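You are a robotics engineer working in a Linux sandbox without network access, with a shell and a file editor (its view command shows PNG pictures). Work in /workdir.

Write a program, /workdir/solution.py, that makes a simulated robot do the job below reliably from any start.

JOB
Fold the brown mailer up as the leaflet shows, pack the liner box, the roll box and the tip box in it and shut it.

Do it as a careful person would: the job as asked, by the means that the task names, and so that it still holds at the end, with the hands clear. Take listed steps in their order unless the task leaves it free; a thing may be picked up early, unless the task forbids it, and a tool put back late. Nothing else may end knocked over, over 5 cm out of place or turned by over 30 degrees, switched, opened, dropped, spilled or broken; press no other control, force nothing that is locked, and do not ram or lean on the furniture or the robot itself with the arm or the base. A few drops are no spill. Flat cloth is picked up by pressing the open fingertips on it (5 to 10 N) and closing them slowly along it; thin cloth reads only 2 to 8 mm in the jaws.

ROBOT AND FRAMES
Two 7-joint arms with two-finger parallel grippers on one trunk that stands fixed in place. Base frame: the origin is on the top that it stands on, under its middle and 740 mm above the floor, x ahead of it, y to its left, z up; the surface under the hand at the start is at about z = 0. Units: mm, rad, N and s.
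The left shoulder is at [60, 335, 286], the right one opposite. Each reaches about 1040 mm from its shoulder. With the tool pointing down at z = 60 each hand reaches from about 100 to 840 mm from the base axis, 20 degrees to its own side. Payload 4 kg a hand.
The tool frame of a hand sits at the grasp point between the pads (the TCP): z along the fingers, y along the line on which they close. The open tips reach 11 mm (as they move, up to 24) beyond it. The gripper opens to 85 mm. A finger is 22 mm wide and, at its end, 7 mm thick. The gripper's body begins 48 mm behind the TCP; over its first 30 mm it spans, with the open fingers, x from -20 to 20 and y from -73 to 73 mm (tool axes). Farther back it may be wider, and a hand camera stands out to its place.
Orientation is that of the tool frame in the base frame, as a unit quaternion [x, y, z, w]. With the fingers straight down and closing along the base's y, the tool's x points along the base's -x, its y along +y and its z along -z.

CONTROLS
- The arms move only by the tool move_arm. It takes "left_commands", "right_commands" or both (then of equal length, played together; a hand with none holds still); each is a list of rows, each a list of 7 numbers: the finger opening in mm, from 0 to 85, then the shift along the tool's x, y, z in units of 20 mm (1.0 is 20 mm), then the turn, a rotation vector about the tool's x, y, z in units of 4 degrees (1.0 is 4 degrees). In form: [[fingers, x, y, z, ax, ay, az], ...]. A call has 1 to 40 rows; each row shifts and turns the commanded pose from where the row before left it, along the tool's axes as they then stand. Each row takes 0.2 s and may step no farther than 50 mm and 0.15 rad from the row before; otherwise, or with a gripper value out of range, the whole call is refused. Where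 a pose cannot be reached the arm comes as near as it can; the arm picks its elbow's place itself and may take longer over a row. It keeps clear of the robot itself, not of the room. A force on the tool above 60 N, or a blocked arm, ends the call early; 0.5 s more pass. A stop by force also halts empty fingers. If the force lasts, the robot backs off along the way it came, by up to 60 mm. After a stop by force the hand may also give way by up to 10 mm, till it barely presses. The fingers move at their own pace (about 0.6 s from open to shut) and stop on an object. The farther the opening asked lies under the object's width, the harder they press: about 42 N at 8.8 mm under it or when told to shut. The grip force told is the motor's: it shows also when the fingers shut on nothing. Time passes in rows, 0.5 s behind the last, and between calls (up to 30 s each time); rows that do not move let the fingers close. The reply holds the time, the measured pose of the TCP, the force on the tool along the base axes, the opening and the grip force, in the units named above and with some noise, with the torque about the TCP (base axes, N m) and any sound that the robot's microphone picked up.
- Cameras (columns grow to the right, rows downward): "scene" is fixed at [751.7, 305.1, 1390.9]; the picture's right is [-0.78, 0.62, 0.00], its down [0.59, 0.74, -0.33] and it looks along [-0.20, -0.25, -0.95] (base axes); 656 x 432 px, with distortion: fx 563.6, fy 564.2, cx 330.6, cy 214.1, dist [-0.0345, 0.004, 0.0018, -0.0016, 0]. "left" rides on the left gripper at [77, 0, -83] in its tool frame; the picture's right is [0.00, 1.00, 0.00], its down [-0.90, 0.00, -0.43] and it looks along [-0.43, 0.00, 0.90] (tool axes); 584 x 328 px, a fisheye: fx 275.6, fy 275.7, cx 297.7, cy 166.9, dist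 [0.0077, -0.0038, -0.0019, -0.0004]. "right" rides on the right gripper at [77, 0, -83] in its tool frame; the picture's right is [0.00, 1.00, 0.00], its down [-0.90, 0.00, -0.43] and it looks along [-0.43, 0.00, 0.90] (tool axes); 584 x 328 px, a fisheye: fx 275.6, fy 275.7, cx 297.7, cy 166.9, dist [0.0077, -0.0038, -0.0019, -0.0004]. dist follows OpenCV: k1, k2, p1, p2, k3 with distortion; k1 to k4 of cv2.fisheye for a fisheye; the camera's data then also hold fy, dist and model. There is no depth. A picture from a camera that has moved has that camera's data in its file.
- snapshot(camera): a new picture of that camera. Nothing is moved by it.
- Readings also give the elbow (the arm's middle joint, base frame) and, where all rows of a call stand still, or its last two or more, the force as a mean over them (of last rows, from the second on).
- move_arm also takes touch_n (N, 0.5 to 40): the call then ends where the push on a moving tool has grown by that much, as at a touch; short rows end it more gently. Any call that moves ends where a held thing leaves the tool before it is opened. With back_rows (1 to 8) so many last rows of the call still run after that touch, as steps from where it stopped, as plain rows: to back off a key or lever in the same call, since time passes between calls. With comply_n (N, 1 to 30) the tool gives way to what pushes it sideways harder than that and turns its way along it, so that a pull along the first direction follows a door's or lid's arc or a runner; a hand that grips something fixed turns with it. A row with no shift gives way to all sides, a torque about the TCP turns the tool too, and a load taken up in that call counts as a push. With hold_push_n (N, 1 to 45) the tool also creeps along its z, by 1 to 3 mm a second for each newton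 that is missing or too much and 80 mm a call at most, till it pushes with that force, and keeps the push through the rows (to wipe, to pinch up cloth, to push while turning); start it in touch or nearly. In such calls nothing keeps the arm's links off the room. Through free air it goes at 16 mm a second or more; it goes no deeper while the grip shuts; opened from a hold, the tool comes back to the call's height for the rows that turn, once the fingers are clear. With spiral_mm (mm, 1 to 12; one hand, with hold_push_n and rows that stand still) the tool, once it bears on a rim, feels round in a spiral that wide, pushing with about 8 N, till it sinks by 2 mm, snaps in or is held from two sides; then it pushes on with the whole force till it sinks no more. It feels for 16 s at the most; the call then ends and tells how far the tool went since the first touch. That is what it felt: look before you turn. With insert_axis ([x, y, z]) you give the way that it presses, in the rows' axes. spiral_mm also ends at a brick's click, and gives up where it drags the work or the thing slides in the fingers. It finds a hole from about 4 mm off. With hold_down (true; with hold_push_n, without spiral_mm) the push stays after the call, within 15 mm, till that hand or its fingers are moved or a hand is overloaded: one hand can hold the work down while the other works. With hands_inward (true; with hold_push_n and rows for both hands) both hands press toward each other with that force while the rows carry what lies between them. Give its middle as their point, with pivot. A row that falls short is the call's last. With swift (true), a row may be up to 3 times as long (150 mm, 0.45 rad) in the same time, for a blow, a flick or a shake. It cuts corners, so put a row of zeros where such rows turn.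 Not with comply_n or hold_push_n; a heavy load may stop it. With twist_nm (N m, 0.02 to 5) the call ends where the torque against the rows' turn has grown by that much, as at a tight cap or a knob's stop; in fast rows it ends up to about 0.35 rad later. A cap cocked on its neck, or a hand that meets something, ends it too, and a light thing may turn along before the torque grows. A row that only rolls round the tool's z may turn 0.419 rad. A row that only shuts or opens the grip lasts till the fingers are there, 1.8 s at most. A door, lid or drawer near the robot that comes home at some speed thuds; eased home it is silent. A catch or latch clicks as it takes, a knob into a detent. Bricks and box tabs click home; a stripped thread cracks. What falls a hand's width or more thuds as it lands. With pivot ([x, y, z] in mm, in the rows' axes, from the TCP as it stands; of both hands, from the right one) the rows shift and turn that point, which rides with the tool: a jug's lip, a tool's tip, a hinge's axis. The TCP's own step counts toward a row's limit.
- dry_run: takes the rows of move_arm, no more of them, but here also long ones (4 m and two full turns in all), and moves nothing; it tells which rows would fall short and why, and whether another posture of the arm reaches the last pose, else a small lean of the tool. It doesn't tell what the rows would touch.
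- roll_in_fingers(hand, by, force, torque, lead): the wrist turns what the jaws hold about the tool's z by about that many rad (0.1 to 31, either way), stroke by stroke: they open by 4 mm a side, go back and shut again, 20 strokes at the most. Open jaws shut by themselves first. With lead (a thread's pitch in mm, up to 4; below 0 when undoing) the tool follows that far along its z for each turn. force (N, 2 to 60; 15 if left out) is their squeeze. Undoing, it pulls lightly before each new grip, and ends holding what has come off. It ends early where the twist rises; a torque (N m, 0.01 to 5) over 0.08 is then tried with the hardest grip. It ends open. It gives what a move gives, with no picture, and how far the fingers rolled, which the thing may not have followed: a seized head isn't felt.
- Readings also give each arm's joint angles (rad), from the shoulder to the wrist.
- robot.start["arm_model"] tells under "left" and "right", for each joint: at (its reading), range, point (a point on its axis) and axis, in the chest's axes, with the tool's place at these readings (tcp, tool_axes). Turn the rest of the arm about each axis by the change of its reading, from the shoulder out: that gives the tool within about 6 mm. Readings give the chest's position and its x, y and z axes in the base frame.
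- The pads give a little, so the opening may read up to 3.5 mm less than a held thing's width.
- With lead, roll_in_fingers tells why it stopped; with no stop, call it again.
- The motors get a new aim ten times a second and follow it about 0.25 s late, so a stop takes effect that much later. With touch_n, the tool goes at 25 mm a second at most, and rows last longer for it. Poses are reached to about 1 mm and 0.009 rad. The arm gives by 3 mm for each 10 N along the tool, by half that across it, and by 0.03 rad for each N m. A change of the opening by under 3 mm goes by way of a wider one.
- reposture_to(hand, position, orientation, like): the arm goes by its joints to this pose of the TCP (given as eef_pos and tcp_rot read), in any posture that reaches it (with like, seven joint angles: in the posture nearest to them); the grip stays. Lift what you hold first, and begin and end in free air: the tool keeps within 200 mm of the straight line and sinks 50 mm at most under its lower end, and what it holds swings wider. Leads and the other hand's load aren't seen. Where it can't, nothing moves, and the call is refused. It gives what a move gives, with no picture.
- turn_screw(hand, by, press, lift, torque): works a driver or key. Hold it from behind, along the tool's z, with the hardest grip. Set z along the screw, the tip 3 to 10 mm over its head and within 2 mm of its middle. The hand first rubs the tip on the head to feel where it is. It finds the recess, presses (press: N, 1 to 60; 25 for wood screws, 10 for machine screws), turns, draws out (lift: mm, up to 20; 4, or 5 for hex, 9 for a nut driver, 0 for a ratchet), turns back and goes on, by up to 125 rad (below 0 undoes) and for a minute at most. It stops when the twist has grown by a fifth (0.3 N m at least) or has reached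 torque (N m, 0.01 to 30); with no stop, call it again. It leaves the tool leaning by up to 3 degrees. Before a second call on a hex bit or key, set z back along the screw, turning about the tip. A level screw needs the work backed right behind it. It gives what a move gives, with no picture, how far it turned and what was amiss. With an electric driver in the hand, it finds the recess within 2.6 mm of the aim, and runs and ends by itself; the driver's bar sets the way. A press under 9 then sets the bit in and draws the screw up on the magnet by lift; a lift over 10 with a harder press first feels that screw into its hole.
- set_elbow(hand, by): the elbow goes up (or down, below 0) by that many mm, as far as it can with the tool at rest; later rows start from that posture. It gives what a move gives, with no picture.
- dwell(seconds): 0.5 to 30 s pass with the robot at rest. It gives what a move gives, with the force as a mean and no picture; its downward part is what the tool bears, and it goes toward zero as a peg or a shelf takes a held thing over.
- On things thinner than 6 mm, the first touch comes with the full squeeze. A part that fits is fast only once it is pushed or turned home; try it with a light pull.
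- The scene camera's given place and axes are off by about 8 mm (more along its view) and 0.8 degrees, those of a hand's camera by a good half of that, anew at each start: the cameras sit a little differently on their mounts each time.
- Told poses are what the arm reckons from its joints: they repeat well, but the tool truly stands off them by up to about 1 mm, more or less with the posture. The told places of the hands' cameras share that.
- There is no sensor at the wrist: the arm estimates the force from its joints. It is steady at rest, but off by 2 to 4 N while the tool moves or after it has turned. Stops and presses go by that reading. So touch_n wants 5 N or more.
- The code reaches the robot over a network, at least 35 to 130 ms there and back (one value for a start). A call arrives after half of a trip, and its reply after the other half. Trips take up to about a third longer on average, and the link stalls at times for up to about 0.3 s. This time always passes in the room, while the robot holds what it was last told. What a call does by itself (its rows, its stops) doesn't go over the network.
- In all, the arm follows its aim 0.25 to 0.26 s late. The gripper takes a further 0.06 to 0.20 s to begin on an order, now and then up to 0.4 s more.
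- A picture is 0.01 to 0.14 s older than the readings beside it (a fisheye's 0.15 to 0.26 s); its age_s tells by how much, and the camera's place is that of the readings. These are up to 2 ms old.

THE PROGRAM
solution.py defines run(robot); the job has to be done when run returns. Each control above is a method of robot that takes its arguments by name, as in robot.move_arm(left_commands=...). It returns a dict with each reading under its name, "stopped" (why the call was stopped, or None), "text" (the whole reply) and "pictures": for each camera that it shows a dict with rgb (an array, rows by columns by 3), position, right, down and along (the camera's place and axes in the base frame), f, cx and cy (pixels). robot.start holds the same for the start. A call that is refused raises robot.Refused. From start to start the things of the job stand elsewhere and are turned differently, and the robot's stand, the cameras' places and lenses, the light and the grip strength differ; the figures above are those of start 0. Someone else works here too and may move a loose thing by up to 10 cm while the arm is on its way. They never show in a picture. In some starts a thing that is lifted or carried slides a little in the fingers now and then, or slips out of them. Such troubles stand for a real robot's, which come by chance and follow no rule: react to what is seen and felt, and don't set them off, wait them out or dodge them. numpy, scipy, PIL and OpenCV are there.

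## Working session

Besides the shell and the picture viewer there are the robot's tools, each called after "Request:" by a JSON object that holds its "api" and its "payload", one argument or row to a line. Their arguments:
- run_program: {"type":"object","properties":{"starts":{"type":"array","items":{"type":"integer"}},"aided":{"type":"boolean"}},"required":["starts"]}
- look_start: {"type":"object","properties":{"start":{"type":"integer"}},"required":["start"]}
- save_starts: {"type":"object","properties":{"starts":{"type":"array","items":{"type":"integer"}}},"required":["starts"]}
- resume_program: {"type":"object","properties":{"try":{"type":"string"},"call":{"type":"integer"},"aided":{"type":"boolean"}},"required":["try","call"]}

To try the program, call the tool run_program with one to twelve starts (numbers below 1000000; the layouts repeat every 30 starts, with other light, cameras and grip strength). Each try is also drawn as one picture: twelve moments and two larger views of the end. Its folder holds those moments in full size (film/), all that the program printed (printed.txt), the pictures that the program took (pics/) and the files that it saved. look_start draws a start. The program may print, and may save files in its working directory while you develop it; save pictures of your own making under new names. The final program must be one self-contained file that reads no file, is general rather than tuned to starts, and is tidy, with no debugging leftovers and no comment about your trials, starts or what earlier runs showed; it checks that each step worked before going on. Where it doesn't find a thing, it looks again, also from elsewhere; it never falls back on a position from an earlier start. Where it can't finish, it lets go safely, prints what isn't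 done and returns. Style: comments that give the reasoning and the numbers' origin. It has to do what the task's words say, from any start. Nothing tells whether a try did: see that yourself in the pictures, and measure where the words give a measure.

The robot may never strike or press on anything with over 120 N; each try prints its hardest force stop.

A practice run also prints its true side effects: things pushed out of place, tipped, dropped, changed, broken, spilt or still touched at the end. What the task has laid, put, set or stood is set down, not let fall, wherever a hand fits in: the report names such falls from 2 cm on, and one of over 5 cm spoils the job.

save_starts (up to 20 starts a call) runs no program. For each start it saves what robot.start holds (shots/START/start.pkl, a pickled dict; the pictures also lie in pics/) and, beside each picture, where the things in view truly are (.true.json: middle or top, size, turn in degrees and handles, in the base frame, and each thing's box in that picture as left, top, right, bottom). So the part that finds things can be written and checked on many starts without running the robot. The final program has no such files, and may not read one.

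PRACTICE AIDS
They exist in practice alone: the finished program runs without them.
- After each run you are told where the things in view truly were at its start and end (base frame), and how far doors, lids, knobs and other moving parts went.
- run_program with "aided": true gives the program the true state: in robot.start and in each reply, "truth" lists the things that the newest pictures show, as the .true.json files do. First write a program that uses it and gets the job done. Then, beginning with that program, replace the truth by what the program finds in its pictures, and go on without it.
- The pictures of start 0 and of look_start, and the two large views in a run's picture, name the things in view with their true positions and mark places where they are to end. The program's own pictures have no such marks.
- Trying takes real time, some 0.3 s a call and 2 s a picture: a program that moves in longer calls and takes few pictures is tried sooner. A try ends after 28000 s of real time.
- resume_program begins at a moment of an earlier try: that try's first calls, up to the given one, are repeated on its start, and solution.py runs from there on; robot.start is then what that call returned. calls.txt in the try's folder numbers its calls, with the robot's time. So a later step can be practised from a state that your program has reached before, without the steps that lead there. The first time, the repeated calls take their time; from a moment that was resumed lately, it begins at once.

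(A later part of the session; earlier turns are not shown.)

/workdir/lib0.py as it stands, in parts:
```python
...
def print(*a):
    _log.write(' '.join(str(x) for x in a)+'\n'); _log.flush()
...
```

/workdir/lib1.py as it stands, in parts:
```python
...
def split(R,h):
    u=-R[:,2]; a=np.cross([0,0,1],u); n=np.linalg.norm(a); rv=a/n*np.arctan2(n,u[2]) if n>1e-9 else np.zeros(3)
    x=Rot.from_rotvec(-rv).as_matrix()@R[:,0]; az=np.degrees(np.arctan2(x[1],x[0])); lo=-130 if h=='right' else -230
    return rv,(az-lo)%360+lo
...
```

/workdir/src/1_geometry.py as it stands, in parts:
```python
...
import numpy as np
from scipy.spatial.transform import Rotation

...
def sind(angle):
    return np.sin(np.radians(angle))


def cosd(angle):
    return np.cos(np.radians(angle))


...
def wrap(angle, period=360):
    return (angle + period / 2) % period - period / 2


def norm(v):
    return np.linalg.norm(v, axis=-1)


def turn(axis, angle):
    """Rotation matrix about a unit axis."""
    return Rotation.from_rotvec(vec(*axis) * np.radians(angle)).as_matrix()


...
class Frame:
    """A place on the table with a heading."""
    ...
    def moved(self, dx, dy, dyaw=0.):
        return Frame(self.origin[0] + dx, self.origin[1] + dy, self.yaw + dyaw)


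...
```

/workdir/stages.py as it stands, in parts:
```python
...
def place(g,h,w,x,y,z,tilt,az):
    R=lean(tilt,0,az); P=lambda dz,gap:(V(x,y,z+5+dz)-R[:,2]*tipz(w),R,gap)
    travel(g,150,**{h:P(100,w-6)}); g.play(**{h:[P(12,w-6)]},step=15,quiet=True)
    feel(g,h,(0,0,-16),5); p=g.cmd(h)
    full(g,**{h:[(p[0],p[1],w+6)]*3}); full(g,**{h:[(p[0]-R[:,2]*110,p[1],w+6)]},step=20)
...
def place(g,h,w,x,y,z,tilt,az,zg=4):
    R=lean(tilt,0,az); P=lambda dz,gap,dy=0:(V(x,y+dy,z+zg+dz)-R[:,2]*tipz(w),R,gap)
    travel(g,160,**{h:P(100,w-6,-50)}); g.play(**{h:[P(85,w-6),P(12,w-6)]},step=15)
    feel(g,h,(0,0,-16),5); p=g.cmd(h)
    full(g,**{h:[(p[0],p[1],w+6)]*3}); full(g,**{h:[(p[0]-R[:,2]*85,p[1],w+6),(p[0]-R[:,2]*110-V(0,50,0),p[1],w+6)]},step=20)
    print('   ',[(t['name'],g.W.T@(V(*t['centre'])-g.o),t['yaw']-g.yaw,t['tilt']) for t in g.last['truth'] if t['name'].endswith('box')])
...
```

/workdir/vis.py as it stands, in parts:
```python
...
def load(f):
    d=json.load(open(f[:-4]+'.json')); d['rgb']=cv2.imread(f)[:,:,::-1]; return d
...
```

View /workdir/v/a.png

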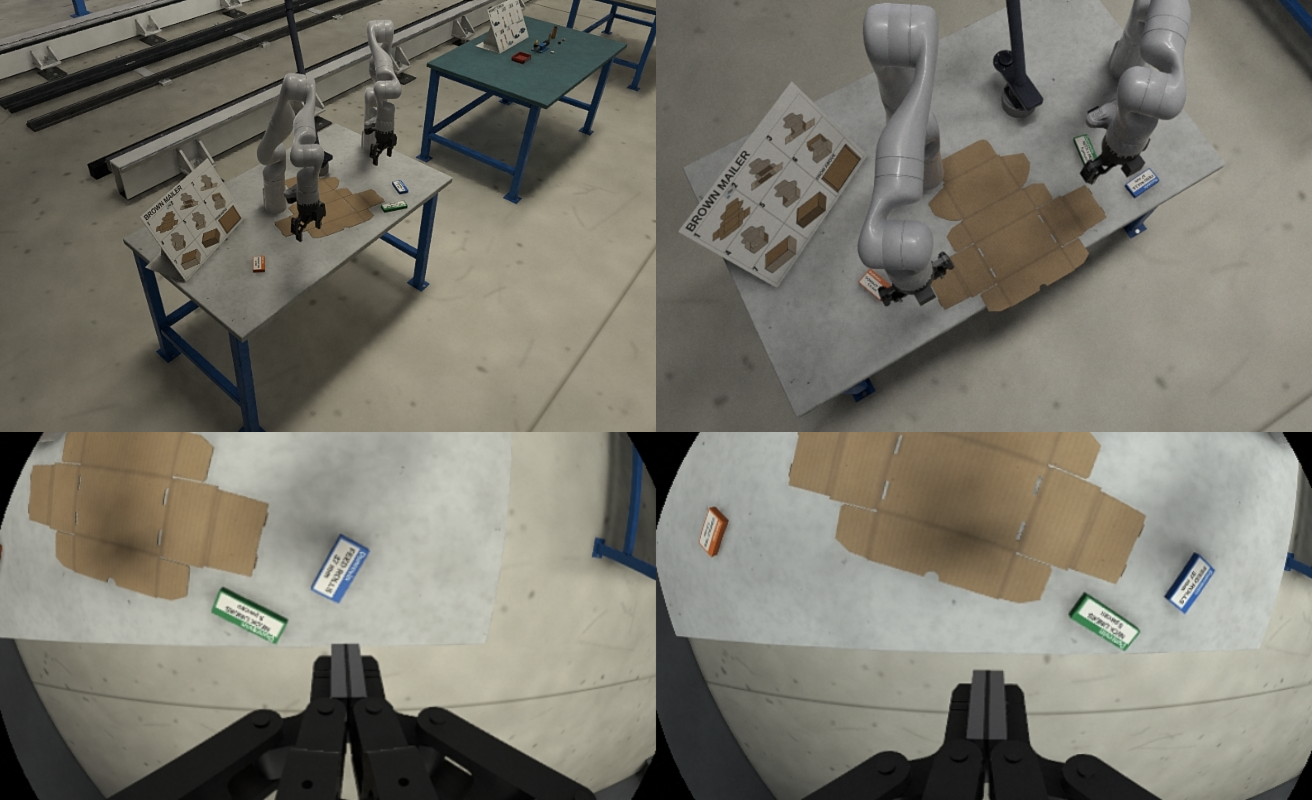

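```bash
cd /workdir; cat > src/2_model.py <<'E'

# -------------------------------------------------------------- the things

# Length and width of the small boxes; all are BOX_HEIGHT high.
BOXES = {'roll box': (85, 44), 'tip box': (75, 46), 'liner box': (110, 40)}
BOX_HEIGHT = 16

# The blank's measures, taken from top views of it.  The card is 3 thick and
# its creases act as hinges in its middle plane.
HALF_CARD = 1.5
HALF_LENGTH, HALF_WIDTH = 98.3, 59
WALL = 71
RIM = WALL + HALF_CARD
LID_LENGTH = 114.5


class Panel(NamedTuple):
    """A stiff part of the blank: the panel it hangs on, its crease and its outline when flat."""
    parent: object
    crease: tuple
    axis: tuple
    outline: list


def rectangle(x0, x1, y0, y1):
    return [(x0, y0), (x1, y0), (x1, y1), (x0, y1)]


def make_panels():
    panels = {
        'base': Panel(None, (0, 0), (1, 0), rectangle(-98.3, 98.3, -59, 59)),
        'front': Panel('base', (0, -59), (-1, 0), rectangle(-96.5, 96.5, -130, -59)),
        'back': Panel('base', (0, 59), (1, 0), rectangle(-96.5, 96.5, 59, 130)),
        'lid': Panel('back', (0, 130), (1, 0), rectangle(-87, 87, 130, 244.5)),
        'tuck': Panel('lid', (0, 244.5), (1, 0), [(-83, 244.5), (83, 244.5), (83, 292), (77, 303), (66, 309),
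                                                 (-66, 309), (-77, 303), (-83, 292)]),
    }
    ear = [(95, 62.6), (150, 62.6), (150, 112), (125, 126), (95, 129)]
    for side in HAND:
        for name, parent, crease, outline in (
                ('front ear', 'front', 95, [(x, -y) for x, y in ear]),
                ('back ear', 'back', 95, ear),
                ('wing', 'lid', 87, [(87, 133), (100, 135), (125, 150), (150, 182), (150, 217), (87, 238)]),
                ('outer wall', 'base', 98.3, rectangle(98.3, 169.3, -60, 60)),
                ('wall top', ('outer wall', side), 169.3, rectangle(169.3, 176, -57, 57)),
                ('inner wall', ('wall top', side), 176, [(176, -57), (246.5, -53), (246.5, 53), (176, 57)])):
            panels[name, side] = Panel(parent, (side * crease, 0), (0, -side), [(side * x, y) for x, y in outline])
    return panels


def outline_points(outline, spacing):
    corners = np.array(outline, float)
    return np.vstack([np.linspace(a, b, int(np.ceil(norm(b - a) / spacing)), endpoint=False)
                      for a, b in zip(corners, np.roll(corners, -1, axis=0))])


PANELS = make_panels()
EDGES = {name: outline_points(panel.outline, 7) for name, panel in PANELS.items()}
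EDGE_OWNER = np.repeat(np.arange(len(EDGES)), [len(points) for points in EDGES.values()])
EDGE_STARTS = np.flatnonzero(np.diff(EDGE_OWNER)) + 1


def folded_edges(frame, angles):
    """Points round every panel in the base frame, on its lower and on its upper face: (2, n, 3)."""
    placed, faces = {None: (np.eye(3), np.zeros(3))}, []
    for name, panel in PANELS.items():
        R, shift = placed[panel.parent]
        if angles.get(name):
            fold, crease = turn((*panel.axis, 0), angles[name]), vec(*panel.crease, HALF_CARD)
            R, shift = R @ fold, R @ (crease - fold @ crease) + shift
        placed[name] = R, shift
        lower = EDGES[name] @ R[:, :2].T + shift
        faces.append(np.stack([lower, lower + 2 * HALF_CARD * R[:, 2]]))
    return frame.out(np.concatenate(faces, axis=1))


def box_corners(name, frame, margin=(0, 0)):
    """The eight corners of a small box, whose frame lies under its middle; the first four are its foot."""
    x, y = vec(*BOXES[name]) / 2 + margin
    return frame.out([(*corner, z) for z in (0, BOX_HEIGHT) for corner in rectangle(-x, x, -y, y)])


class Plan:
    """A raster over the table top, for top views and for finding free room."""
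    CELL, X0, Y0, SHAPE = 5, -200, -850, (250, 300)

    @classmethod
    def cells(cls, points):
        return (np.asarray(points)[..., 1::-1] - (cls.Y0, cls.X0)) / cls.CELL

    @classmethod
    def points(cls):
        x, y = np.indices(cls.SHAPE) * cls.CELL
        return np.stack([x + cls.X0, y + cls.Y0, 0 * x], axis=-1).astype(float)

    @classmethod
    def cover(cls, outlines):
        covered = np.zeros(cls.SHAPE, np.uint8)
        for outline in outlines:
            cv2.fillPoly(covered, [np.round(cls.cells(outline)).astype(np.int32)], 1)
        return covered

    @classmethod
    def stamp(cls, outlines, radius):
        """Outlines that lie round the origin, as a kernel for filtering a raster."""
        row, column = -cls.X0 // cls.CELL + radius, -cls.Y0 // cls.CELL
        covered = cls.cover([np.asarray(outline) + (radius * cls.CELL, 0, 0) for outline in outlines])
        return covered[row - radius:row + radius + 1, column - radius:column + radius + 1]


def flat_outlines(frame):
    return [frame.out([(x, y, 0) for x, y in panel.outline]) for panel in PANELS.values()]


def disc(radius):
    return cv2.getStructuringElement(cv2.MORPH_ELLIPSE, (2 * radius + 1, 2 * radius + 1))

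E
cat > src/3_vision.py <<'E'

# -------------------------------------------------------------------- seeing

class View:
    """One picture, in colours relative to the grey of the table."""

    def __init__(self, camera, picture):
        self.camera, self.picture = camera, picture
        self.position = vec(*picture['position'])
        self.axes = np.array([picture['right'], picture['down'], picture['along']], float)
        rgb = cv2.GaussianBlur(np.asarray(picture['rgb'], np.float32)[..., :3], (0, 0), .8) + 1
        # Of what is well lit, the table is the large part that is least warm in colour.
        coarse = cv2.resize(rgb, None, fx=1 / 6, fy=1 / 6, interpolation=cv2.INTER_AREA).reshape(-1, 3)
        lit = coarse[coarse[:, 1] > .65 * np.percentile(coarse[:, 1], 85)]
        order = np.argsort(lit[:, 0] / lit[:, 2])
        red, green, blue = np.moveaxis(rgb / np.median(lit[order[len(lit) // 12:len(lit) // 3]], axis=0), -1, 0)
        self.light = (red + green + blue) / 3
        self.red, self.blue = np.log(red / green), np.log(blue / green)
        # The card has log(R/G) = 0.18 and log(B/G) = -0.26 in sun and shade alike.
        warmth = (self.red - self.blue) / .44
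        self.card = np.clip(warmth, 0, 1) * np.clip((2.3 - warmth) * 2, 0, 1) * np.clip(self.red * 10 + 1, 0, 1)
        # The black fingers and the lens's rim tell nothing about what is behind them.
        self.blind = self.light < .2
        self.card[self.blind] = .5

    def project(self, points, mount=np.zeros(6)):
        """Pixels of base-frame points.  `mount`: the camera's shift (mm) and turn (rad) from its told place."""
        q = ((points - self.position) @ self.axes.T - mount[:3]) @ Rotation.from_rotvec(mount[3:]).as_matrix()
        k = self.picture['dist']
        if self.picture['model'] == 'fisheye':
            radius = norm(q[..., :2]) + 1e-9
            angle = np.minimum(np.arctan2(radius, q[..., 2]), 1.5)
            xy = q[..., :2] * (angle * np.polyval([*k[3::-1], 1], angle ** 2) / radius)[..., None]
        else:
            x, y = np.moveaxis(np.clip(q[..., :2] / np.maximum(q[..., 2:], 1), -1.5, 1.5), -1, 0)
            r2 = x * x + y * y
            scale = np.polyval([k[4], k[1], k[0], 1], r2)
            xy = np.stack([x * scale + 2 * k[2] * x * y + k[3] * (r2 + 2 * x * x),
                           y * scale + 2 * k[3] * x * y + k[2] * (r2 + 2 * y * y)], axis=-1)
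        return xy * (self.picture['f'], self.picture['fy']) + (self.picture['cx'], self.picture['cy'])

    def silhouette(self, pixels):
        """What the mailer covers, given the pixels of folded_edges."""
        covered = np.zeros(self.card.shape, np.uint8)
        for face in (*pixels, pixels.mean(axis=0)):
            for outline in np.split(np.round(face * 8).astype(np.int32), EDGE_STARTS):
                cv2.fillPoly(covered, [outline], 1, shift=3)
        return covered


def sample(image, pixels, outside):
    pixels = pixels.astype(np.float32)
    return cv2.remap(image.astype(np.float32), pixels[..., 0], pixels[..., 1], cv2.INTER_LINEAR,
                     borderMode=cv2.BORDER_CONSTANT, borderValue=outside)


def find_blank(views):
    """The flat blank's frame to about 10 mm, or None: its outline is slid and turned over a top view."""
    card, seen = np.zeros(Plan.SHAPE, np.float32), np.zeros(Plan.SHAPE, np.float32)
    for view in views:
        pixels = view.project(Plan.points())
        weight = 1 - sample(view.blind, pixels, 1)
        card, seen = card + weight * (sample(view.card, pixels, 0) - .4), seen + weight
    card /= np.maximum(seen, 1)
    best, found = .2, None
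    for yaw in range(0, 360, 4):
        inside = Plan.stamp(flat_outlines(Frame(yaw=yaw)), 70)
        around = cv2.dilate(inside, disc(5)) - inside
        score = cv2.filter2D(card, -1, (inside.astype(np.float32) - around) / inside.sum(),
                             borderType=cv2.BORDER_CONSTANT)
        if score.max() > best:
            best, found = score.max(), Frame(*Plan.points().reshape(-1, 3)[score.argmax(), :2], yaw)
    return found


def outline_offsets(view, pixels, reach):
    """Where the card really ends, along the normals of the modelled silhouette.

    Gives each silhouette point's index into the flattened `pixels`, its
    normal, the pixel at which an edge was found and whether one was.
    """
    normals = []
    for outline in np.split(pixels.mean(axis=0), EDGE_STARTS):
        along = np.roll(outline, -1, axis=0) - np.roll(outline, 1, axis=0)
        across = along[:, ::-1] * (1, -1) / (norm(along)[:, None] + 1e-9)
        normals.append(across * np.sign(np.sum(across * (outline - outline.mean(axis=0)), axis=1))[:, None])
    normals = np.vstack(normals)
    index = np.arange(len(normals)) + len(normals) * (np.sum((pixels[1] - pixels[0]) * normals, axis=1) > 0)
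    points = pixels.reshape(-1, 2)[index]

    def along_normals(image, steps, outside):
        return sample(image, points[:, None] + normals[:, None] * vec(*steps)[:, None], outside)

    free = along_normals(view.silhouette(pixels), (2.5, 5), 1).max(axis=1) < .3
    free &= along_normals(view.blind, (-3, 0, 3), 1).max(axis=1) < .3
    steps = np.arange(-reach - 2, reach + 2.1, .5)
    profile = along_normals(np.where(view.blind, np.nan, view.card), steps, np.nan)
    drop = np.nan_to_num(profile[:, :-6] - profile[:, 6:])
    steps = steps[3:-3]
    peak = np.argmax(drop * (1 - .25 * np.abs(steps) / reach), axis=1)
    weight = np.clip(drop - .6 * drop[np.arange(len(peak)), peak, None], 0, None) * (np.abs(steps - steps[peak, None]) <= 2)
    offset = weight @ steps / (weight.sum(axis=1) + 1e-9)
    return index[free], normals[free], (points + normals * offset[:, None])[free], drop.max(axis=1)[free] > .35


class Mailer:
    """What is known of the mailer (its frame and fold angles) and of how the cameras sit on their mounts."""
    # The hand cameras are off by some 4.5 mm and 0.45 degrees, the scene camera by about twice that.
    MOUNT_SPREAD = vec(4, 4, 4, .008, .008, .008)

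    def __init__(self):
        self.frame, self.angles = None, {name: 0. for name in PANELS}
        self.mounts = {camera: np.zeros(6) for camera in (*HANDS, 'scene')}

    def pixels(self, view, frame, angles):
        return view.project(folded_edges(frame, angles), self.mounts[view.camera])

    def overlap(self, views, frame, angles):
        """Card pixels inside the modelled silhouette, less the others inside it."""
        return sum(np.sum(view.card - .5, where=view.silhouette(self.pixels(view, frame, angles)) > 0)
                   for view in views)

    def scan(self, views, name, low, high):
        """Set one angle to where the silhouette suits best; among equals, nearest to what was expected."""
        self.angles[name] = max(
            [self.angles[name], *np.arange(low, high + 1., 8)],
            key=lambda a: self.overlap(views, self.frame, {**self.angles, name: a}) - abs(a - self.angles[name]))

    def fit(self, views, free=(), calibrate=False, reaches=(16, 12, 8, 6, 4, 4, 3, 3)):
        """Draw the modelled silhouette onto the card's edges.  Gives the share of it that lies on them.

        Gauss-Newton with Cauchy weights, over the frame, the `free` angles and,
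        to calibrate, the mounts: as the blank's size is known, views with the
        wrists turned opposite ways tell a camera's error from the blank's place.
        """
        cameras = sorted({view.camera for view in views}) if calibrate else []
        start = np.concatenate([[0, 0, 0], [self.angles[name] for name in free], *(self.mounts[c] for c in cameras)])
        spread = np.concatenate([[100, 100, 30], [8] * len(free), *(self.MOUNT_SPREAD for _ in cameras)])
        expected = np.where(np.arange(len(start)) < 3 + len(free), start, 0)

        def unpack(x):
            mounts = {**self.mounts, **dict(zip(cameras, x[3 + len(free):].reshape(-1, 6)))}
            return self.frame.moved(*x[:3]), {**self.angles, **dict(zip(free, x[3:]))}, mounts

        def pixels(x):
            frame, angles, mounts = unpack(x)
            points = folded_edges(frame, angles)
            return [view.project(points, mounts[view.camera]) for view in views]

        x = start
        for reach in reaches:
            modelled = pixels(x)
            edges = [outline_offsets(view, p, reach) for view, p in zip(views, modelled)]
            found = np.concatenate([edge[3] for edge in edges])

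            def misses(projected):
                return np.concatenate([np.sum((at - p.reshape(-1, 2)[index]) * normals, axis=1)
                                       for p, (index, normals, at, _) in zip(projected, edges)])

            miss = misses(modelled)
            slopes = np.column_stack([(miss - misses(pixels(x + step))) * 200 for step in np.diag(spread / 200)])
            change = np.zeros(len(x))
            for scale in (reach / 2, reach / 4, reach / 4):
                # Neighbouring points share their errors, hence the weight of a quarter.
                weight = .25 * found / (1 + ((miss - slopes @ change) / scale) ** 2)
                change = np.linalg.solve(slopes.T @ (slopes * weight[:, None]) + np.eye(len(x)),
                                         slopes.T @ (miss * weight) + (expected - x) / spread)
            x = x + change * spread
        self.frame, self.angles, self.mounts = unpack(x)
        return np.sum(found & (np.abs(miss) < 2)) / max(len(found), 100)

E
cat > tv.py <<'E'
import glob,pickle,json,time,sys
exec(''.join(open(f).read() for f in sorted(glob.glob('/workdir/src/[123]*.py'))))
from vis import load
np.set_printoptions(precision=1,suppress=True,linewidth=200)
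def truth(n):
    T={}
    for c in('scene','left','right'):
        for t in json.load(open(f'shots/{n}/pics/000_{c}.true.json'))['things']: T[t['name']]=t
    return T
def draw(m,v,k=1):
    im=np.ascontiguousarray(v.picture['rgb'][:,:,::-1]); im=cv2.resize(im,None,fx=k,fy=k,interpolation=cv2.INTER_CUBIC)
    p=m.pixels(v,m.frame,m.angles); i,nn,at,f=outline_offsets(v,p,3); q=p.reshape(-1,2)[i]
    for a,b,ok in zip(q,at,f): cv2.circle(im,tuple(np.round((a+.5)*k-.5).astype(int).tolist()),1 if k>1 else 0,(0,255,0) if ok and norm(a-b)<2 else (0,0,255),-1)
    return im
E
cat > t1.py <<'E'
exec(open('tv.py').read())
o=[]
for n in range(30):
    s=pickle.load(open(f'shots/{n}/start.pkl','rb')); t0=time.time()
    V=[View(c,p) for c,p in s['pictures'].items()]
    f=find_blank(V); t1=time.time(); T=truth(n)['brown mailer']
    if f is None: print(n,'none'); continue
    m=Mailer(); m.frame=f; q=m.fit(V,calibrate=True)
    e=lambda f:np.array([*(f.origin[:2]-T['centre'][:2]),wrap(f.yaw-T['yaw'])])
    print(n,e(f),e(m.frame),round(q,2),round(t1-t0,1),round(time.time()-t1,1))
    if n in(0,5,10,21): o.append(np.hstack([draw(m,V[1]),cv2.cvtColor((V[1].card*255).astype(np.uint8),cv2.COLOR_GRAY2BGR)]))
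cv2.imwrite('v/a.png',np.vstack(o))
E
python t1.py
```

```text
0 [-16.   7.   1.] [-1.  -3.5  0.2] 0.93 0.3 0.1
1 [0. 4. 0.] [-1.3 -4.4 -0.3] 0.93 0.3 0.1
2 [-9.  0.  3.] [-10.1  -4.7   0.2] 0.97 0.3 0.1
3 [-9. -3. -1.] [-0.6  3.1  0. ] 0.94 0.3 0.1
4 [ 2. -6.  0.] [ 0.1 -4.3 -0.4] 0.98 0.3 0.1
5 [ 1.  3. -1.] [4.1 2.1 0.5] 0.96 0.3 0.1
6 [ 6. -8. -1.] [-1.5 -3.2 -0.4] 0.96 0.3 0.1
7 [-4. -9.  1.] [-2.  -6.2  0.3] 0.98 0.3 0.1
8 [ 0. -2. -2.] [-3.8 -5.5 -0.4] 0.95 0.3 0.1
9 [ 7. 12. -2.] [ 1.3 -1.5 -0.3] 0.98 0.3 0.1
10 [-10.   2.   0.] [-3.1 -1.8 -0.5] 0.98 0.3 0.1
11 [ 1. 13.  1.] [1.4 2.4 0.4] 0.98 0.3 0.1
12 [ 6. -1.  1.] [ 1.1 -1.3 -0.3] 0.96 0.3 0.1
13 [-8.  2.  2.] [-1.  -1.5  0.2] 0.96 0.3 0.1
14 [ 2. -3.  0.] [ 1.9 -4.5 -0. ] 0.96 0.3 0.1
15 [-1.  6.  1.] [ 0.8 -0.5 -0.4] 0.98 0.3 0.1
16 [2. 4. 1.] [-2.5 -0.4  0. ] 0.96 0.3 0.1
17 [ 0. -8.  2.] [-3.4 -1.6 -0.2] 0.88 0.3 0.1
18 [2. 6. 0.] [ 0.2 -0.6 -0.3] 0.97 0.3 0.1
19 [-7. 75. 88.] [-11.   74.3  91.5] 0.19 0.3 0.1
20 [  7. -10.   2.] [-0.6 -2.7 -0. ] 0.94 0.3 0.1
21 [-1.  1. -2.] [0.2 0.5 0.3] 0.91 0.3 0.1
22 [ 5. -6.  0.] [ 2.6 -4.1  0.1] 0.92 0.3 0.1
23 [6. 5. 0.] [ 1.3 -0.7  0.1] 0.96 0.3 0.1
24 [  4. -10.   0.] [ 5.5 -0.7 -0.5] 0.88 0.3 0.1
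25 [-7.  0.  1.] [-4.  -3.8 -0. ] 0.98 0.3 0.1
26 [-16.   8.   1.] [-4.2  1.4  0.3] 0.94 0.3 0.1
27 [-15.   2.  -2.] [-3.2 -3.6  0.2] 0.99 0.3 0.1
28 [-1.  1.  0.] [-1.6  1.8  0.1] 0.97 0.3 0.1
29 [19.  1. -2.] [-4.6  0.8  0. ] 0.96 0.3 0.1
```

View /workdir/v/a.png

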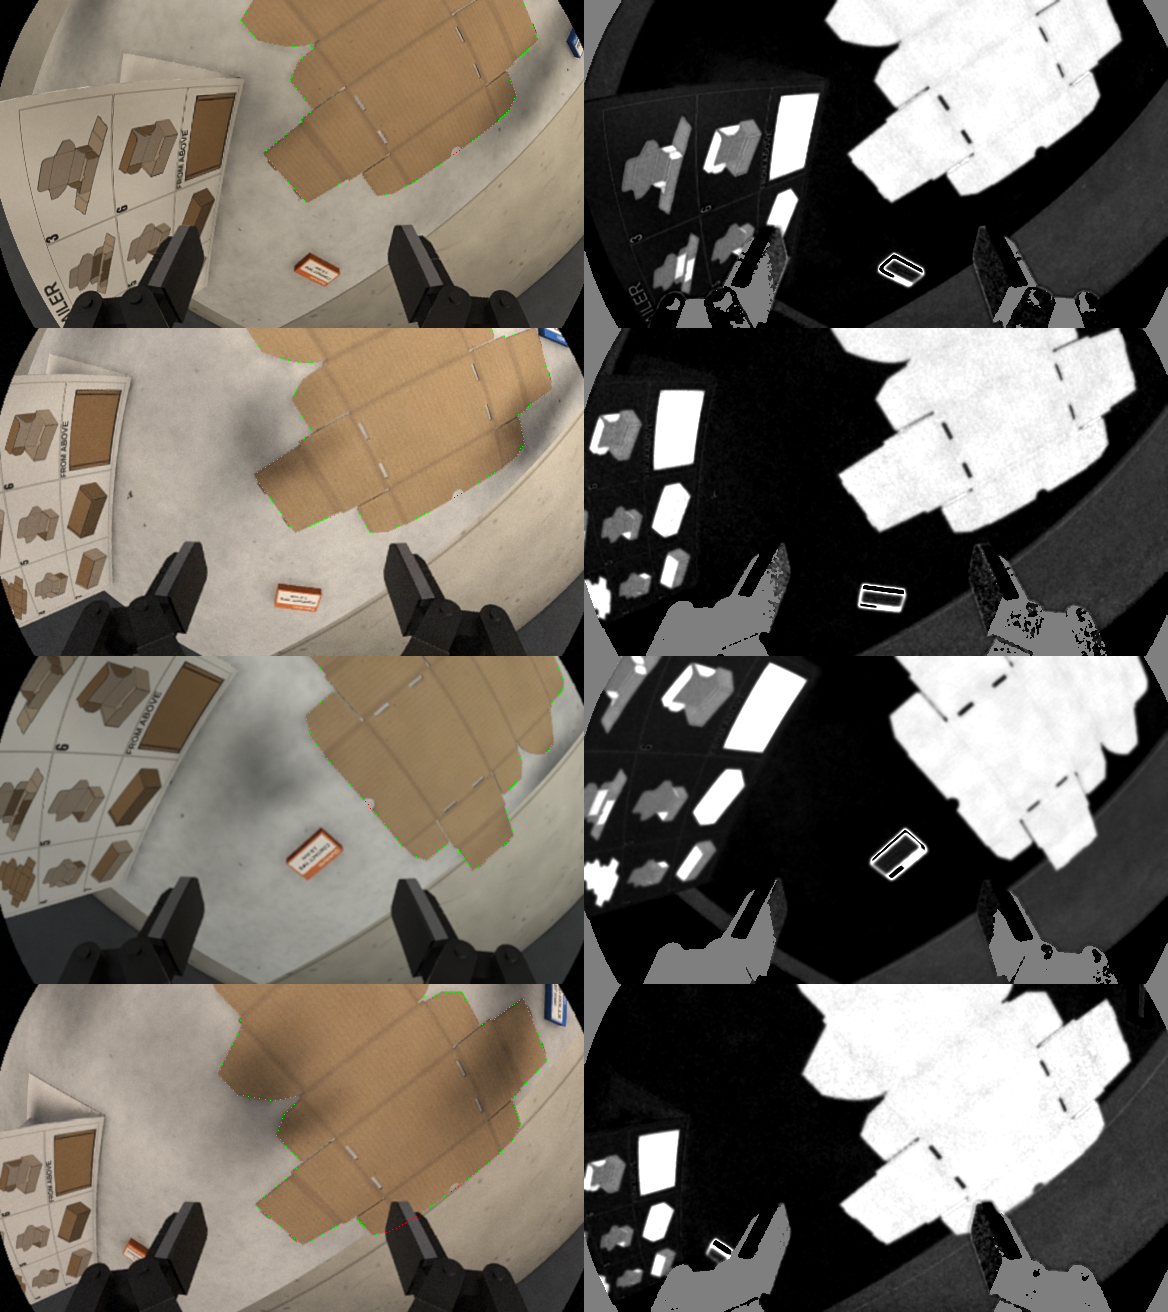

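```bash
cd /workdir; cat > t2.py <<'E'
exec(open('tv.py').read())
S={k:[] for k in BOXES}; crops={k:[] for k in BOXES}
for n in range(30):
    s=pickle.load(open(f'shots/{n}/start.pkl','rb'))
    for c in('left','right'):
        v=View(c,s['pictures'][c])
        for t in json.load(open(f'shots/{n}/pics/000_{c}.true.json'))['things']:
            if t['name'] in BOXES and 'box' in t:
                b=t['box']
                if b[0]<5 or b[1]<5 or b[2]>578 or b[3]>322: continue
                sl=np.s_[b[1]-4:b[3]+4,b[0]-4:b[2]+4]; r,bl,l=v.red[sl].ravel(),v.blue[sl].ravel(),v.light[sl].ravel()
                sc={'liner box':-r,'roll box':bl-r,'tip box':r-bl}[t['name']]*(l>.12); i=np.argsort(-sc)[:len(sc)//8]
                S[t['name']].append([np.median(r[i]),np.median(bl[i]),np.median(l[i])])
                im=cv2.copyMakeBorder(np.ascontiguousarray(v.picture['rgb'][:,:,::-1]),60,60,60,60,0); x,y=(b[0]+b[2])//2+60,(b[1]+b[3])//2+60
                crops[t['name']].append(cv2.resize(im[y-45:y+45,x-45:x+45],(180,180),interpolation=cv2.INTER_NEAREST))
np.set_printoptions(precision=2)
for k,a in S.items(): print(k,len(a),np.percentile(a,[0,10,50,90,100],axis=0).T)
cv2.imwrite('v/a.png',np.vstack([np.hstack([c[i] for i in np.linspace(0,len(c)-1,7).astype(int)]) for c in crops.values()]))
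E
python t2.py
```

```text
roll box 9 [[-0.57 -0.37 -0.26 -0.2  -0.19]
 [ 0.32  0.33  0.41  0.46  0.59]
 [ 0.26  0.34  0.56  0.66  0.73]]
tip box 53 [[ 0.35  0.42  0.54  0.62  0.66]
 [-0.63 -0.57 -0.45 -0.27 -0.23]
 [ 0.34  0.39  0.48  0.63  0.73]]
liner box 2 [[-0.47 -0.46 -0.43 -0.4  -0.39]
 [-0.32 -0.31 -0.3  -0.28 -0.27]
 [ 0.52  0.52  0.53  0.53  0.54]]
```

View /workdir/v/a.png

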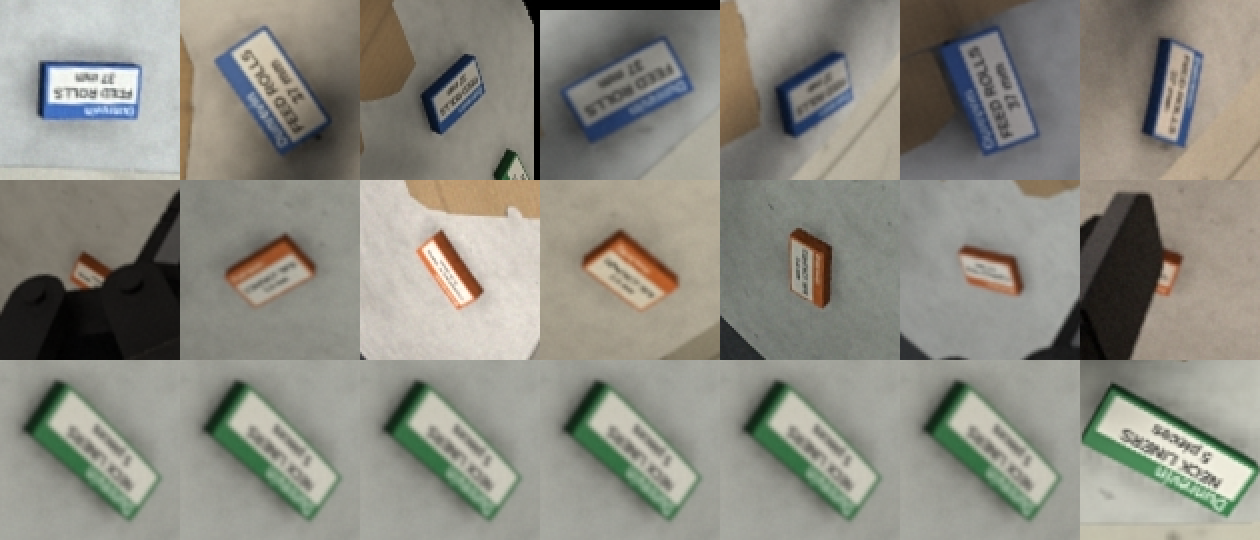

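```bash
cd /workdir; python - <<'E'
s=open('src/3_vision.py').read()
s=s.replace("""        # The black fingers and the lens's rim tell nothing about what is behind them.
        self.blind = self.light < .2
""","""        # The lens's rim and the dark fingers, low in the picture, tell nothing about what is behind them.
        low = np.arange(len(rgb))[:, None] > picture['cy'] + 25
        self.blind = (self.light < .12) | (low & (self.light < .42) & (self.card < .7))
""")
s=s.replace("""    def silhouette(self, pixels):""","""    def colour(self, box):
        \"\"\"About 1 on that box's print (blue, orange, green), 0 or less on the table and the card.\"\"\"
        strength = {'roll box': self.blue / .4,
                    'tip box': (self.red + .69 * self.blue) / .25,
                    'liner box': -np.maximum(self.red, self.blue) / .3}[box]
        return cv2.blur(strength * (self.light > .15), (2, 2), anchor=(0, 0))

    def silhouette(self, pixels):""")
s=s.replace("return cv2.blur(strength * (self.light > .15), (2, 2), anchor=(0, 0))","return strength * (self.light > .15)")
s=s.replace("""def outline_offsets(""",'''def find_box(name, view, mount, z=0):
    """Candidates for a small box that stands at height z, as (misfit in mm, frame).

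    Each is printed in its own colour all round a white label, so the hull of
    a coloured patch is its silhouette; a cuboid of the known size is fitted to it.
    """
    colour = view.colour(name)
    weak = (colour > .33).astype(np.uint8)
    weak &= cv2.dilate((cv2.blur(colour, (3, 3)) > .5).astype(np.uint8), disc(45))
    count, labels, stats, _ = cv2.connectedComponentsWithStats(cv2.morphologyEx(weak, cv2.MORPH_CLOSE, disc(2)))
    plan_pixels = view.project(Plan.points() + (0, 0, z + BOX_HEIGHT / 2), mount)
    directions = np.column_stack([cosd(np.arange(0, 360, 10)), sind(np.arange(0, 360, 10))])
    length, width = BOXES[name]
    candidates = []
    for label in np.flatnonzero(stats[1:count, cv2.CC_STAT_AREA] > 25) + 1:
        hull = cv2.convexHull(cv2.findNonZero((labels == label).astype(np.uint8)))
        inside = cv2.fillConvexPoly(np.zeros_like(weak), hull, 1)
        cells = Plan.points()[sample(inside, plan_pixels, 0) > .5][:, :2]
        if not .4 < len(cells) * Plan.CELL ** 2 / (length * width) < 3 or np.mean(colour[inside > 0] < .33) < .08:
            continue
        extent = (hull[:, 0] @ directions.T).max(axis=0)
        mm_per_pixel = Plan.CELL * np.sqrt(len(cells) / inside.sum())

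        def misses(x):
            corners = view.project(box_corners(name, Frame(*x)) + (0, 0, z), mount)
            return ((corners @ directions.T).max(axis=0) - extent) * mm_per_pixel

        best = min((least_squares(misses, [*cells.mean(axis=0), yaw], loss='soft_l1', diff_step=1e-3)
                    for yaw in (30, 90, 150)), key=lambda result: result.cost)
        candidates.append((np.sqrt(np.mean(best.fun ** 2)), Frame(*best.x)))
    return candidates


def outline_offsets(''')
open('src/3_vision.py','w').write(s)
s=open('src/1_geometry.py').read()
s=s.replace("from scipy.spatial","from scipy.optimize import least_squares\nfrom scipy.spatial")
open('src/1_geometry.py','w').write(s)
E
cat > t2.py <<'E'
exec(open('tv.py').read())
for n in range(30):
    s=pickle.load(open(f'shots/{n}/start.pkl','rb')); T=truth(n); o=f'{n}'; t0=time.time()
    V=[View(c,p) for c,p in s['pictures'].items()]
    m=Mailer(); m.frame=Frame(*T['brown mailer']['centre'][:2],T['brown mailer']['yaw']); m.fit(V,calibrate=True)
    for b in BOXES:
        o+=' | '+b[0]
        for v in V:
            for r,f in find_box(b,v,m.mounts[v.camera]):
                d=norm(f.origin[:2]-T[b]['centre'][:2]); o+=f" {v.camera[0]}:{r:.1f}/{d:.0f}/{wrap(f.yaw-T[b]['yaw'],180):.0f}"+('!!' if d>25 else '')
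    print(o,f'{time.time()-t0:.1f}s')
E
python t2.py
```

```text
0 | r s:1.0/1/-0 s:11.5/756/-18!! s:7.8/152/-3!! r:18.3/11/-33 l:15.3/3/-1 | t s:16.4/950/6!! s:13.1/857/-53!! s:0.9/5/-1 r:0.8/5/1 l:11.5/28/82!! | l s:2.1/2/0 0.5s
1 | r s:13.4/744/-55!! s:7.8/5/-0 | t s:1.1/9/-1 s:14.7/936/-3!! s:8.5/863/-31!! r:3.1/10/2 r:14.4/538/67!! r:20.1/825/-6!! r:16.1/431/-29!! r:17.9/670/-29!! r:24.5/979/-6!! l:1.0/10/2 l:22.3/204/89!! l:16.4/206/-18!! l:21.9/275/77!! l:8.5/290/-88!! | l s:3.8/5/2 r:7.1/2/-7 0.8s
2 | r s:8.6/13/2 s:13.0/900/-18!! | t s:1.1/10/1 r:2.2/8/-1 r:18.7/390/-86!! r:8.9/515/-88!! r:24.1/571/-11!! r:21.9/669/-6!! l:3.6/9/6 | l s:26.3/10/1 r:15.0/10/-18 0.6s
3 | r s:9.0/4/-1 s:14.0/120/4!! s:14.7/889/-23!! r:2.6/15/0 l:1.0/8/0 | t s:8.3/731/-65!! s:15.8/689/-49!! s:11.6/22/-18 r:6.4/3/1 r:20.5/790/22!! r:25.1/887/12!! r:11.7/865/6!! l:4.5/6/4 | l r:5.6/12/-5 l:21.6/9/-3 0.6s
4 | r s:18.5/25/54!! r:14.9/7/16 | t s:0.9/6/0 r:4.0/6/-0 l:2.6/10/-1 | l s:2.2/4/-0 0.5s
5 | r s:16.2/10/-68 r:18.5/16/22 | t s:1.0/11/-1 r:0.8/8/0 r:5.9/553/46!! r:17.9/352/-41!! r:15.9/354/60!! r:15.3/742/47!! r:13.6/735/-36!! r:12.6/425/70!! l:1.7/12/-2 l:25.3/253/54!! | l s:2.0/2/2 0.6s
6 | r s:1.3/5/0 | t s:34.0/816/81!! s:1.2/4/-1 r:1.4/5/-1 l:1.1/5/-1 | l s:1.8/3/-1 r:1.7/5/0 0.5s
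7 | r s:7.8/5/-2 | t s:0.9/9/-1 r:4.0/7/2 l:5.2/12/-1 | l r:6.6/2/-7 0.4s
8 | r s:9.2/182/87!! s:1.5/9/0 l:9.0/504/40!! | t s:0.6/8/-1 r:0.7/7/1 l:1.6/9/2 | l s:1.6/7/-0 0.5s
9 | r s:8.5/3/-2 r:15.6/27/69!! | t s:0.9/5/0 r:0.6/4/0 l:1.5/8/-1 | l s:3.7/2/-1 0.5s
10 | r s:2.4/7/1 | t s:1.6/3/-0 r:0.6/3/-1 l:5.3/5/0 | l s:3.7/8/-2 0.5s
11 | r s:7.9/6/1 s:6.7/810/13!! r:9.6/6/-1 | t s:36.6/1005/19!! s:1.0/6/-1 r:5.7/5/2 l:3.5/5/-2 l:36.7/239/65!! | l s:2.2/5/1 0.5s
12 | r s:1.8/3/-1 | t s:0.8/4/-2 r:0.8/4/0 l:1.3/7/1 | l l:29.2/12/-14 0.4s
13 | r s:7.6/1/-2 r:5.2/2/3 l:0.6/0/0 | t s:0.9/2/-1 r:5.9/3/1 l:7.5/4/39 | l s:2.0/5/0 0.5s
14 | r s:8.5/4/-0 r:1.1/3/-0 | t s:8.1/936/84!! s:16.6/861/-88!! s:12.6/807/59!! s:4.0/9/2 r:0.8/7/0 l:1.4/11/-5 | l s:3.6/2/-3 0.6s
15 | r r:1.6/5/-2 l:0.5/3/-1 l:9.7/428/-41!! | t s:1.1/3/-2 r:0.8/3/-1 l:1.8/8/6 | l s:2.6/6/-1 r:5.5/9/1 l:5.2/8/-1 0.5s
16 | r s:8.8/2/7 s:11.9/391/63!! s:6.9/753/16!! | t s:1.0/5/-1 r:0.9/3/-1 l:1.0/7/2 | l s:2.6/4/-1 0.5s
17 | r s:13.8/24/23 s:18.1/322/20!! s:15.6/909/13!! | t s:1.0/1/1 r:0.7/3/1 l:16.3/15/22 | l 0.5s
18 | r r:18.3/4/5 | t s:0.8/4/0 r:1.2/4/0 l:4.7/6/0 l:11.6/254/-18!! | l s:2.5/2/1 0.5s
19 | r s:6.2/13/-6 l:1.2/9/0 l:6.7/330/-57!! | t s:8.9/5/-2 | l s:9.1/8/8 l:1.0/7/1 0.5s
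20 | r s:7.2/2/-2 s:11.7/711/70!! s:15.7/191/-75!! | t s:1.1/6/0 r:1.0/5/-0 r:23.6/537/66!! r:18.4/413/-47!! r:7.4/420/88!! r:15.1/627/1!! r:7.7/518/-89!! l:2.0/5/3 | l s:3.2/0/-1 0.6s
21 | r s:21.2/22/-31 r:10.9/20/-88 | t s:6.3/4/-2 r:9.1/19/-87 r:18.7/329/82!! r:8.1/874/8!! r:21.7/445/85!! r:10.5/566/78!! | l s:2.6/4/-0 0.6s
22 | r s:3.0/5/0 | t s:1.3/7/2 r:1.5/9/0 l:1.5/12/0 l:13.8/717/41!! l:21.6/222/-20!! l:5.3/217/-73!! l:30.7/389/81!! l:9.8/337/-61!! | l r:10.3/14/-17 l:27.1/6/7 0.6s
23 | r s:8.2/15/22 s:17.7/336/59!! s:6.8/967/-31!! | t s:1.2/5/3 r:0.8/5/1 l:0.9/7/1 | l s:3.5/6/-1 0.5s
24 | r s:8.1/599/-5!! s:7.4/10/5 s:12.5/198/32!! r:1.4/5/0 l:0.8/5/-0 | t s:1.2/9/-1 r:1.1/10/1 l:1.0/11/-1 | l s:3.0/5/-2 r:11.3/21/28 0.6s
25 | r s:15.9/5/-8 | t s:1.6/6/-2 r:1.1/6/-0 l:5.3/7/-1 | l s:4.2/6/-2 0.5s
26 | r r:5.6/7/3 l:0.6/5/1 | t s:7.4/2/-1 r:0.8/2/0 r:8.6/677/28!! r:25.3/998/78!! r:6.6/582/88!! r:19.9/604/-75!! r:3.4/742/-50!! l:0.9/3/1 | l s:2.9/6/-0 0.6s
27 | r s:65.8/287/82!! s:5.9/6/-4 | t s:3.1/904/27!! s:6.9/804/20!! s:0.9/8/0 r:1.0/5/-0 l:1.1/6/1 | l s:9.1/4/-6 0.5s
28 | r s:3.1/7/-1 | t s:11.3/950/-28!! s:1.1/1/-1 r:0.9/1/-0 l:1.1/4/-1 | l s:1.5/3/-1 0.5s
29 | r s:8.8/6/-1 s:16.6/109/-34!! s:7.5/785/-42!! r:1.5/5/-0 l:23.8/334/-45!! | t s:1.3/2/1 r:20.0/32/88!! r:26.1/912/-16!! r:16.4/540/68!! l:1.9/7/3 | l s:3.8/7/-1 0.6s
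```

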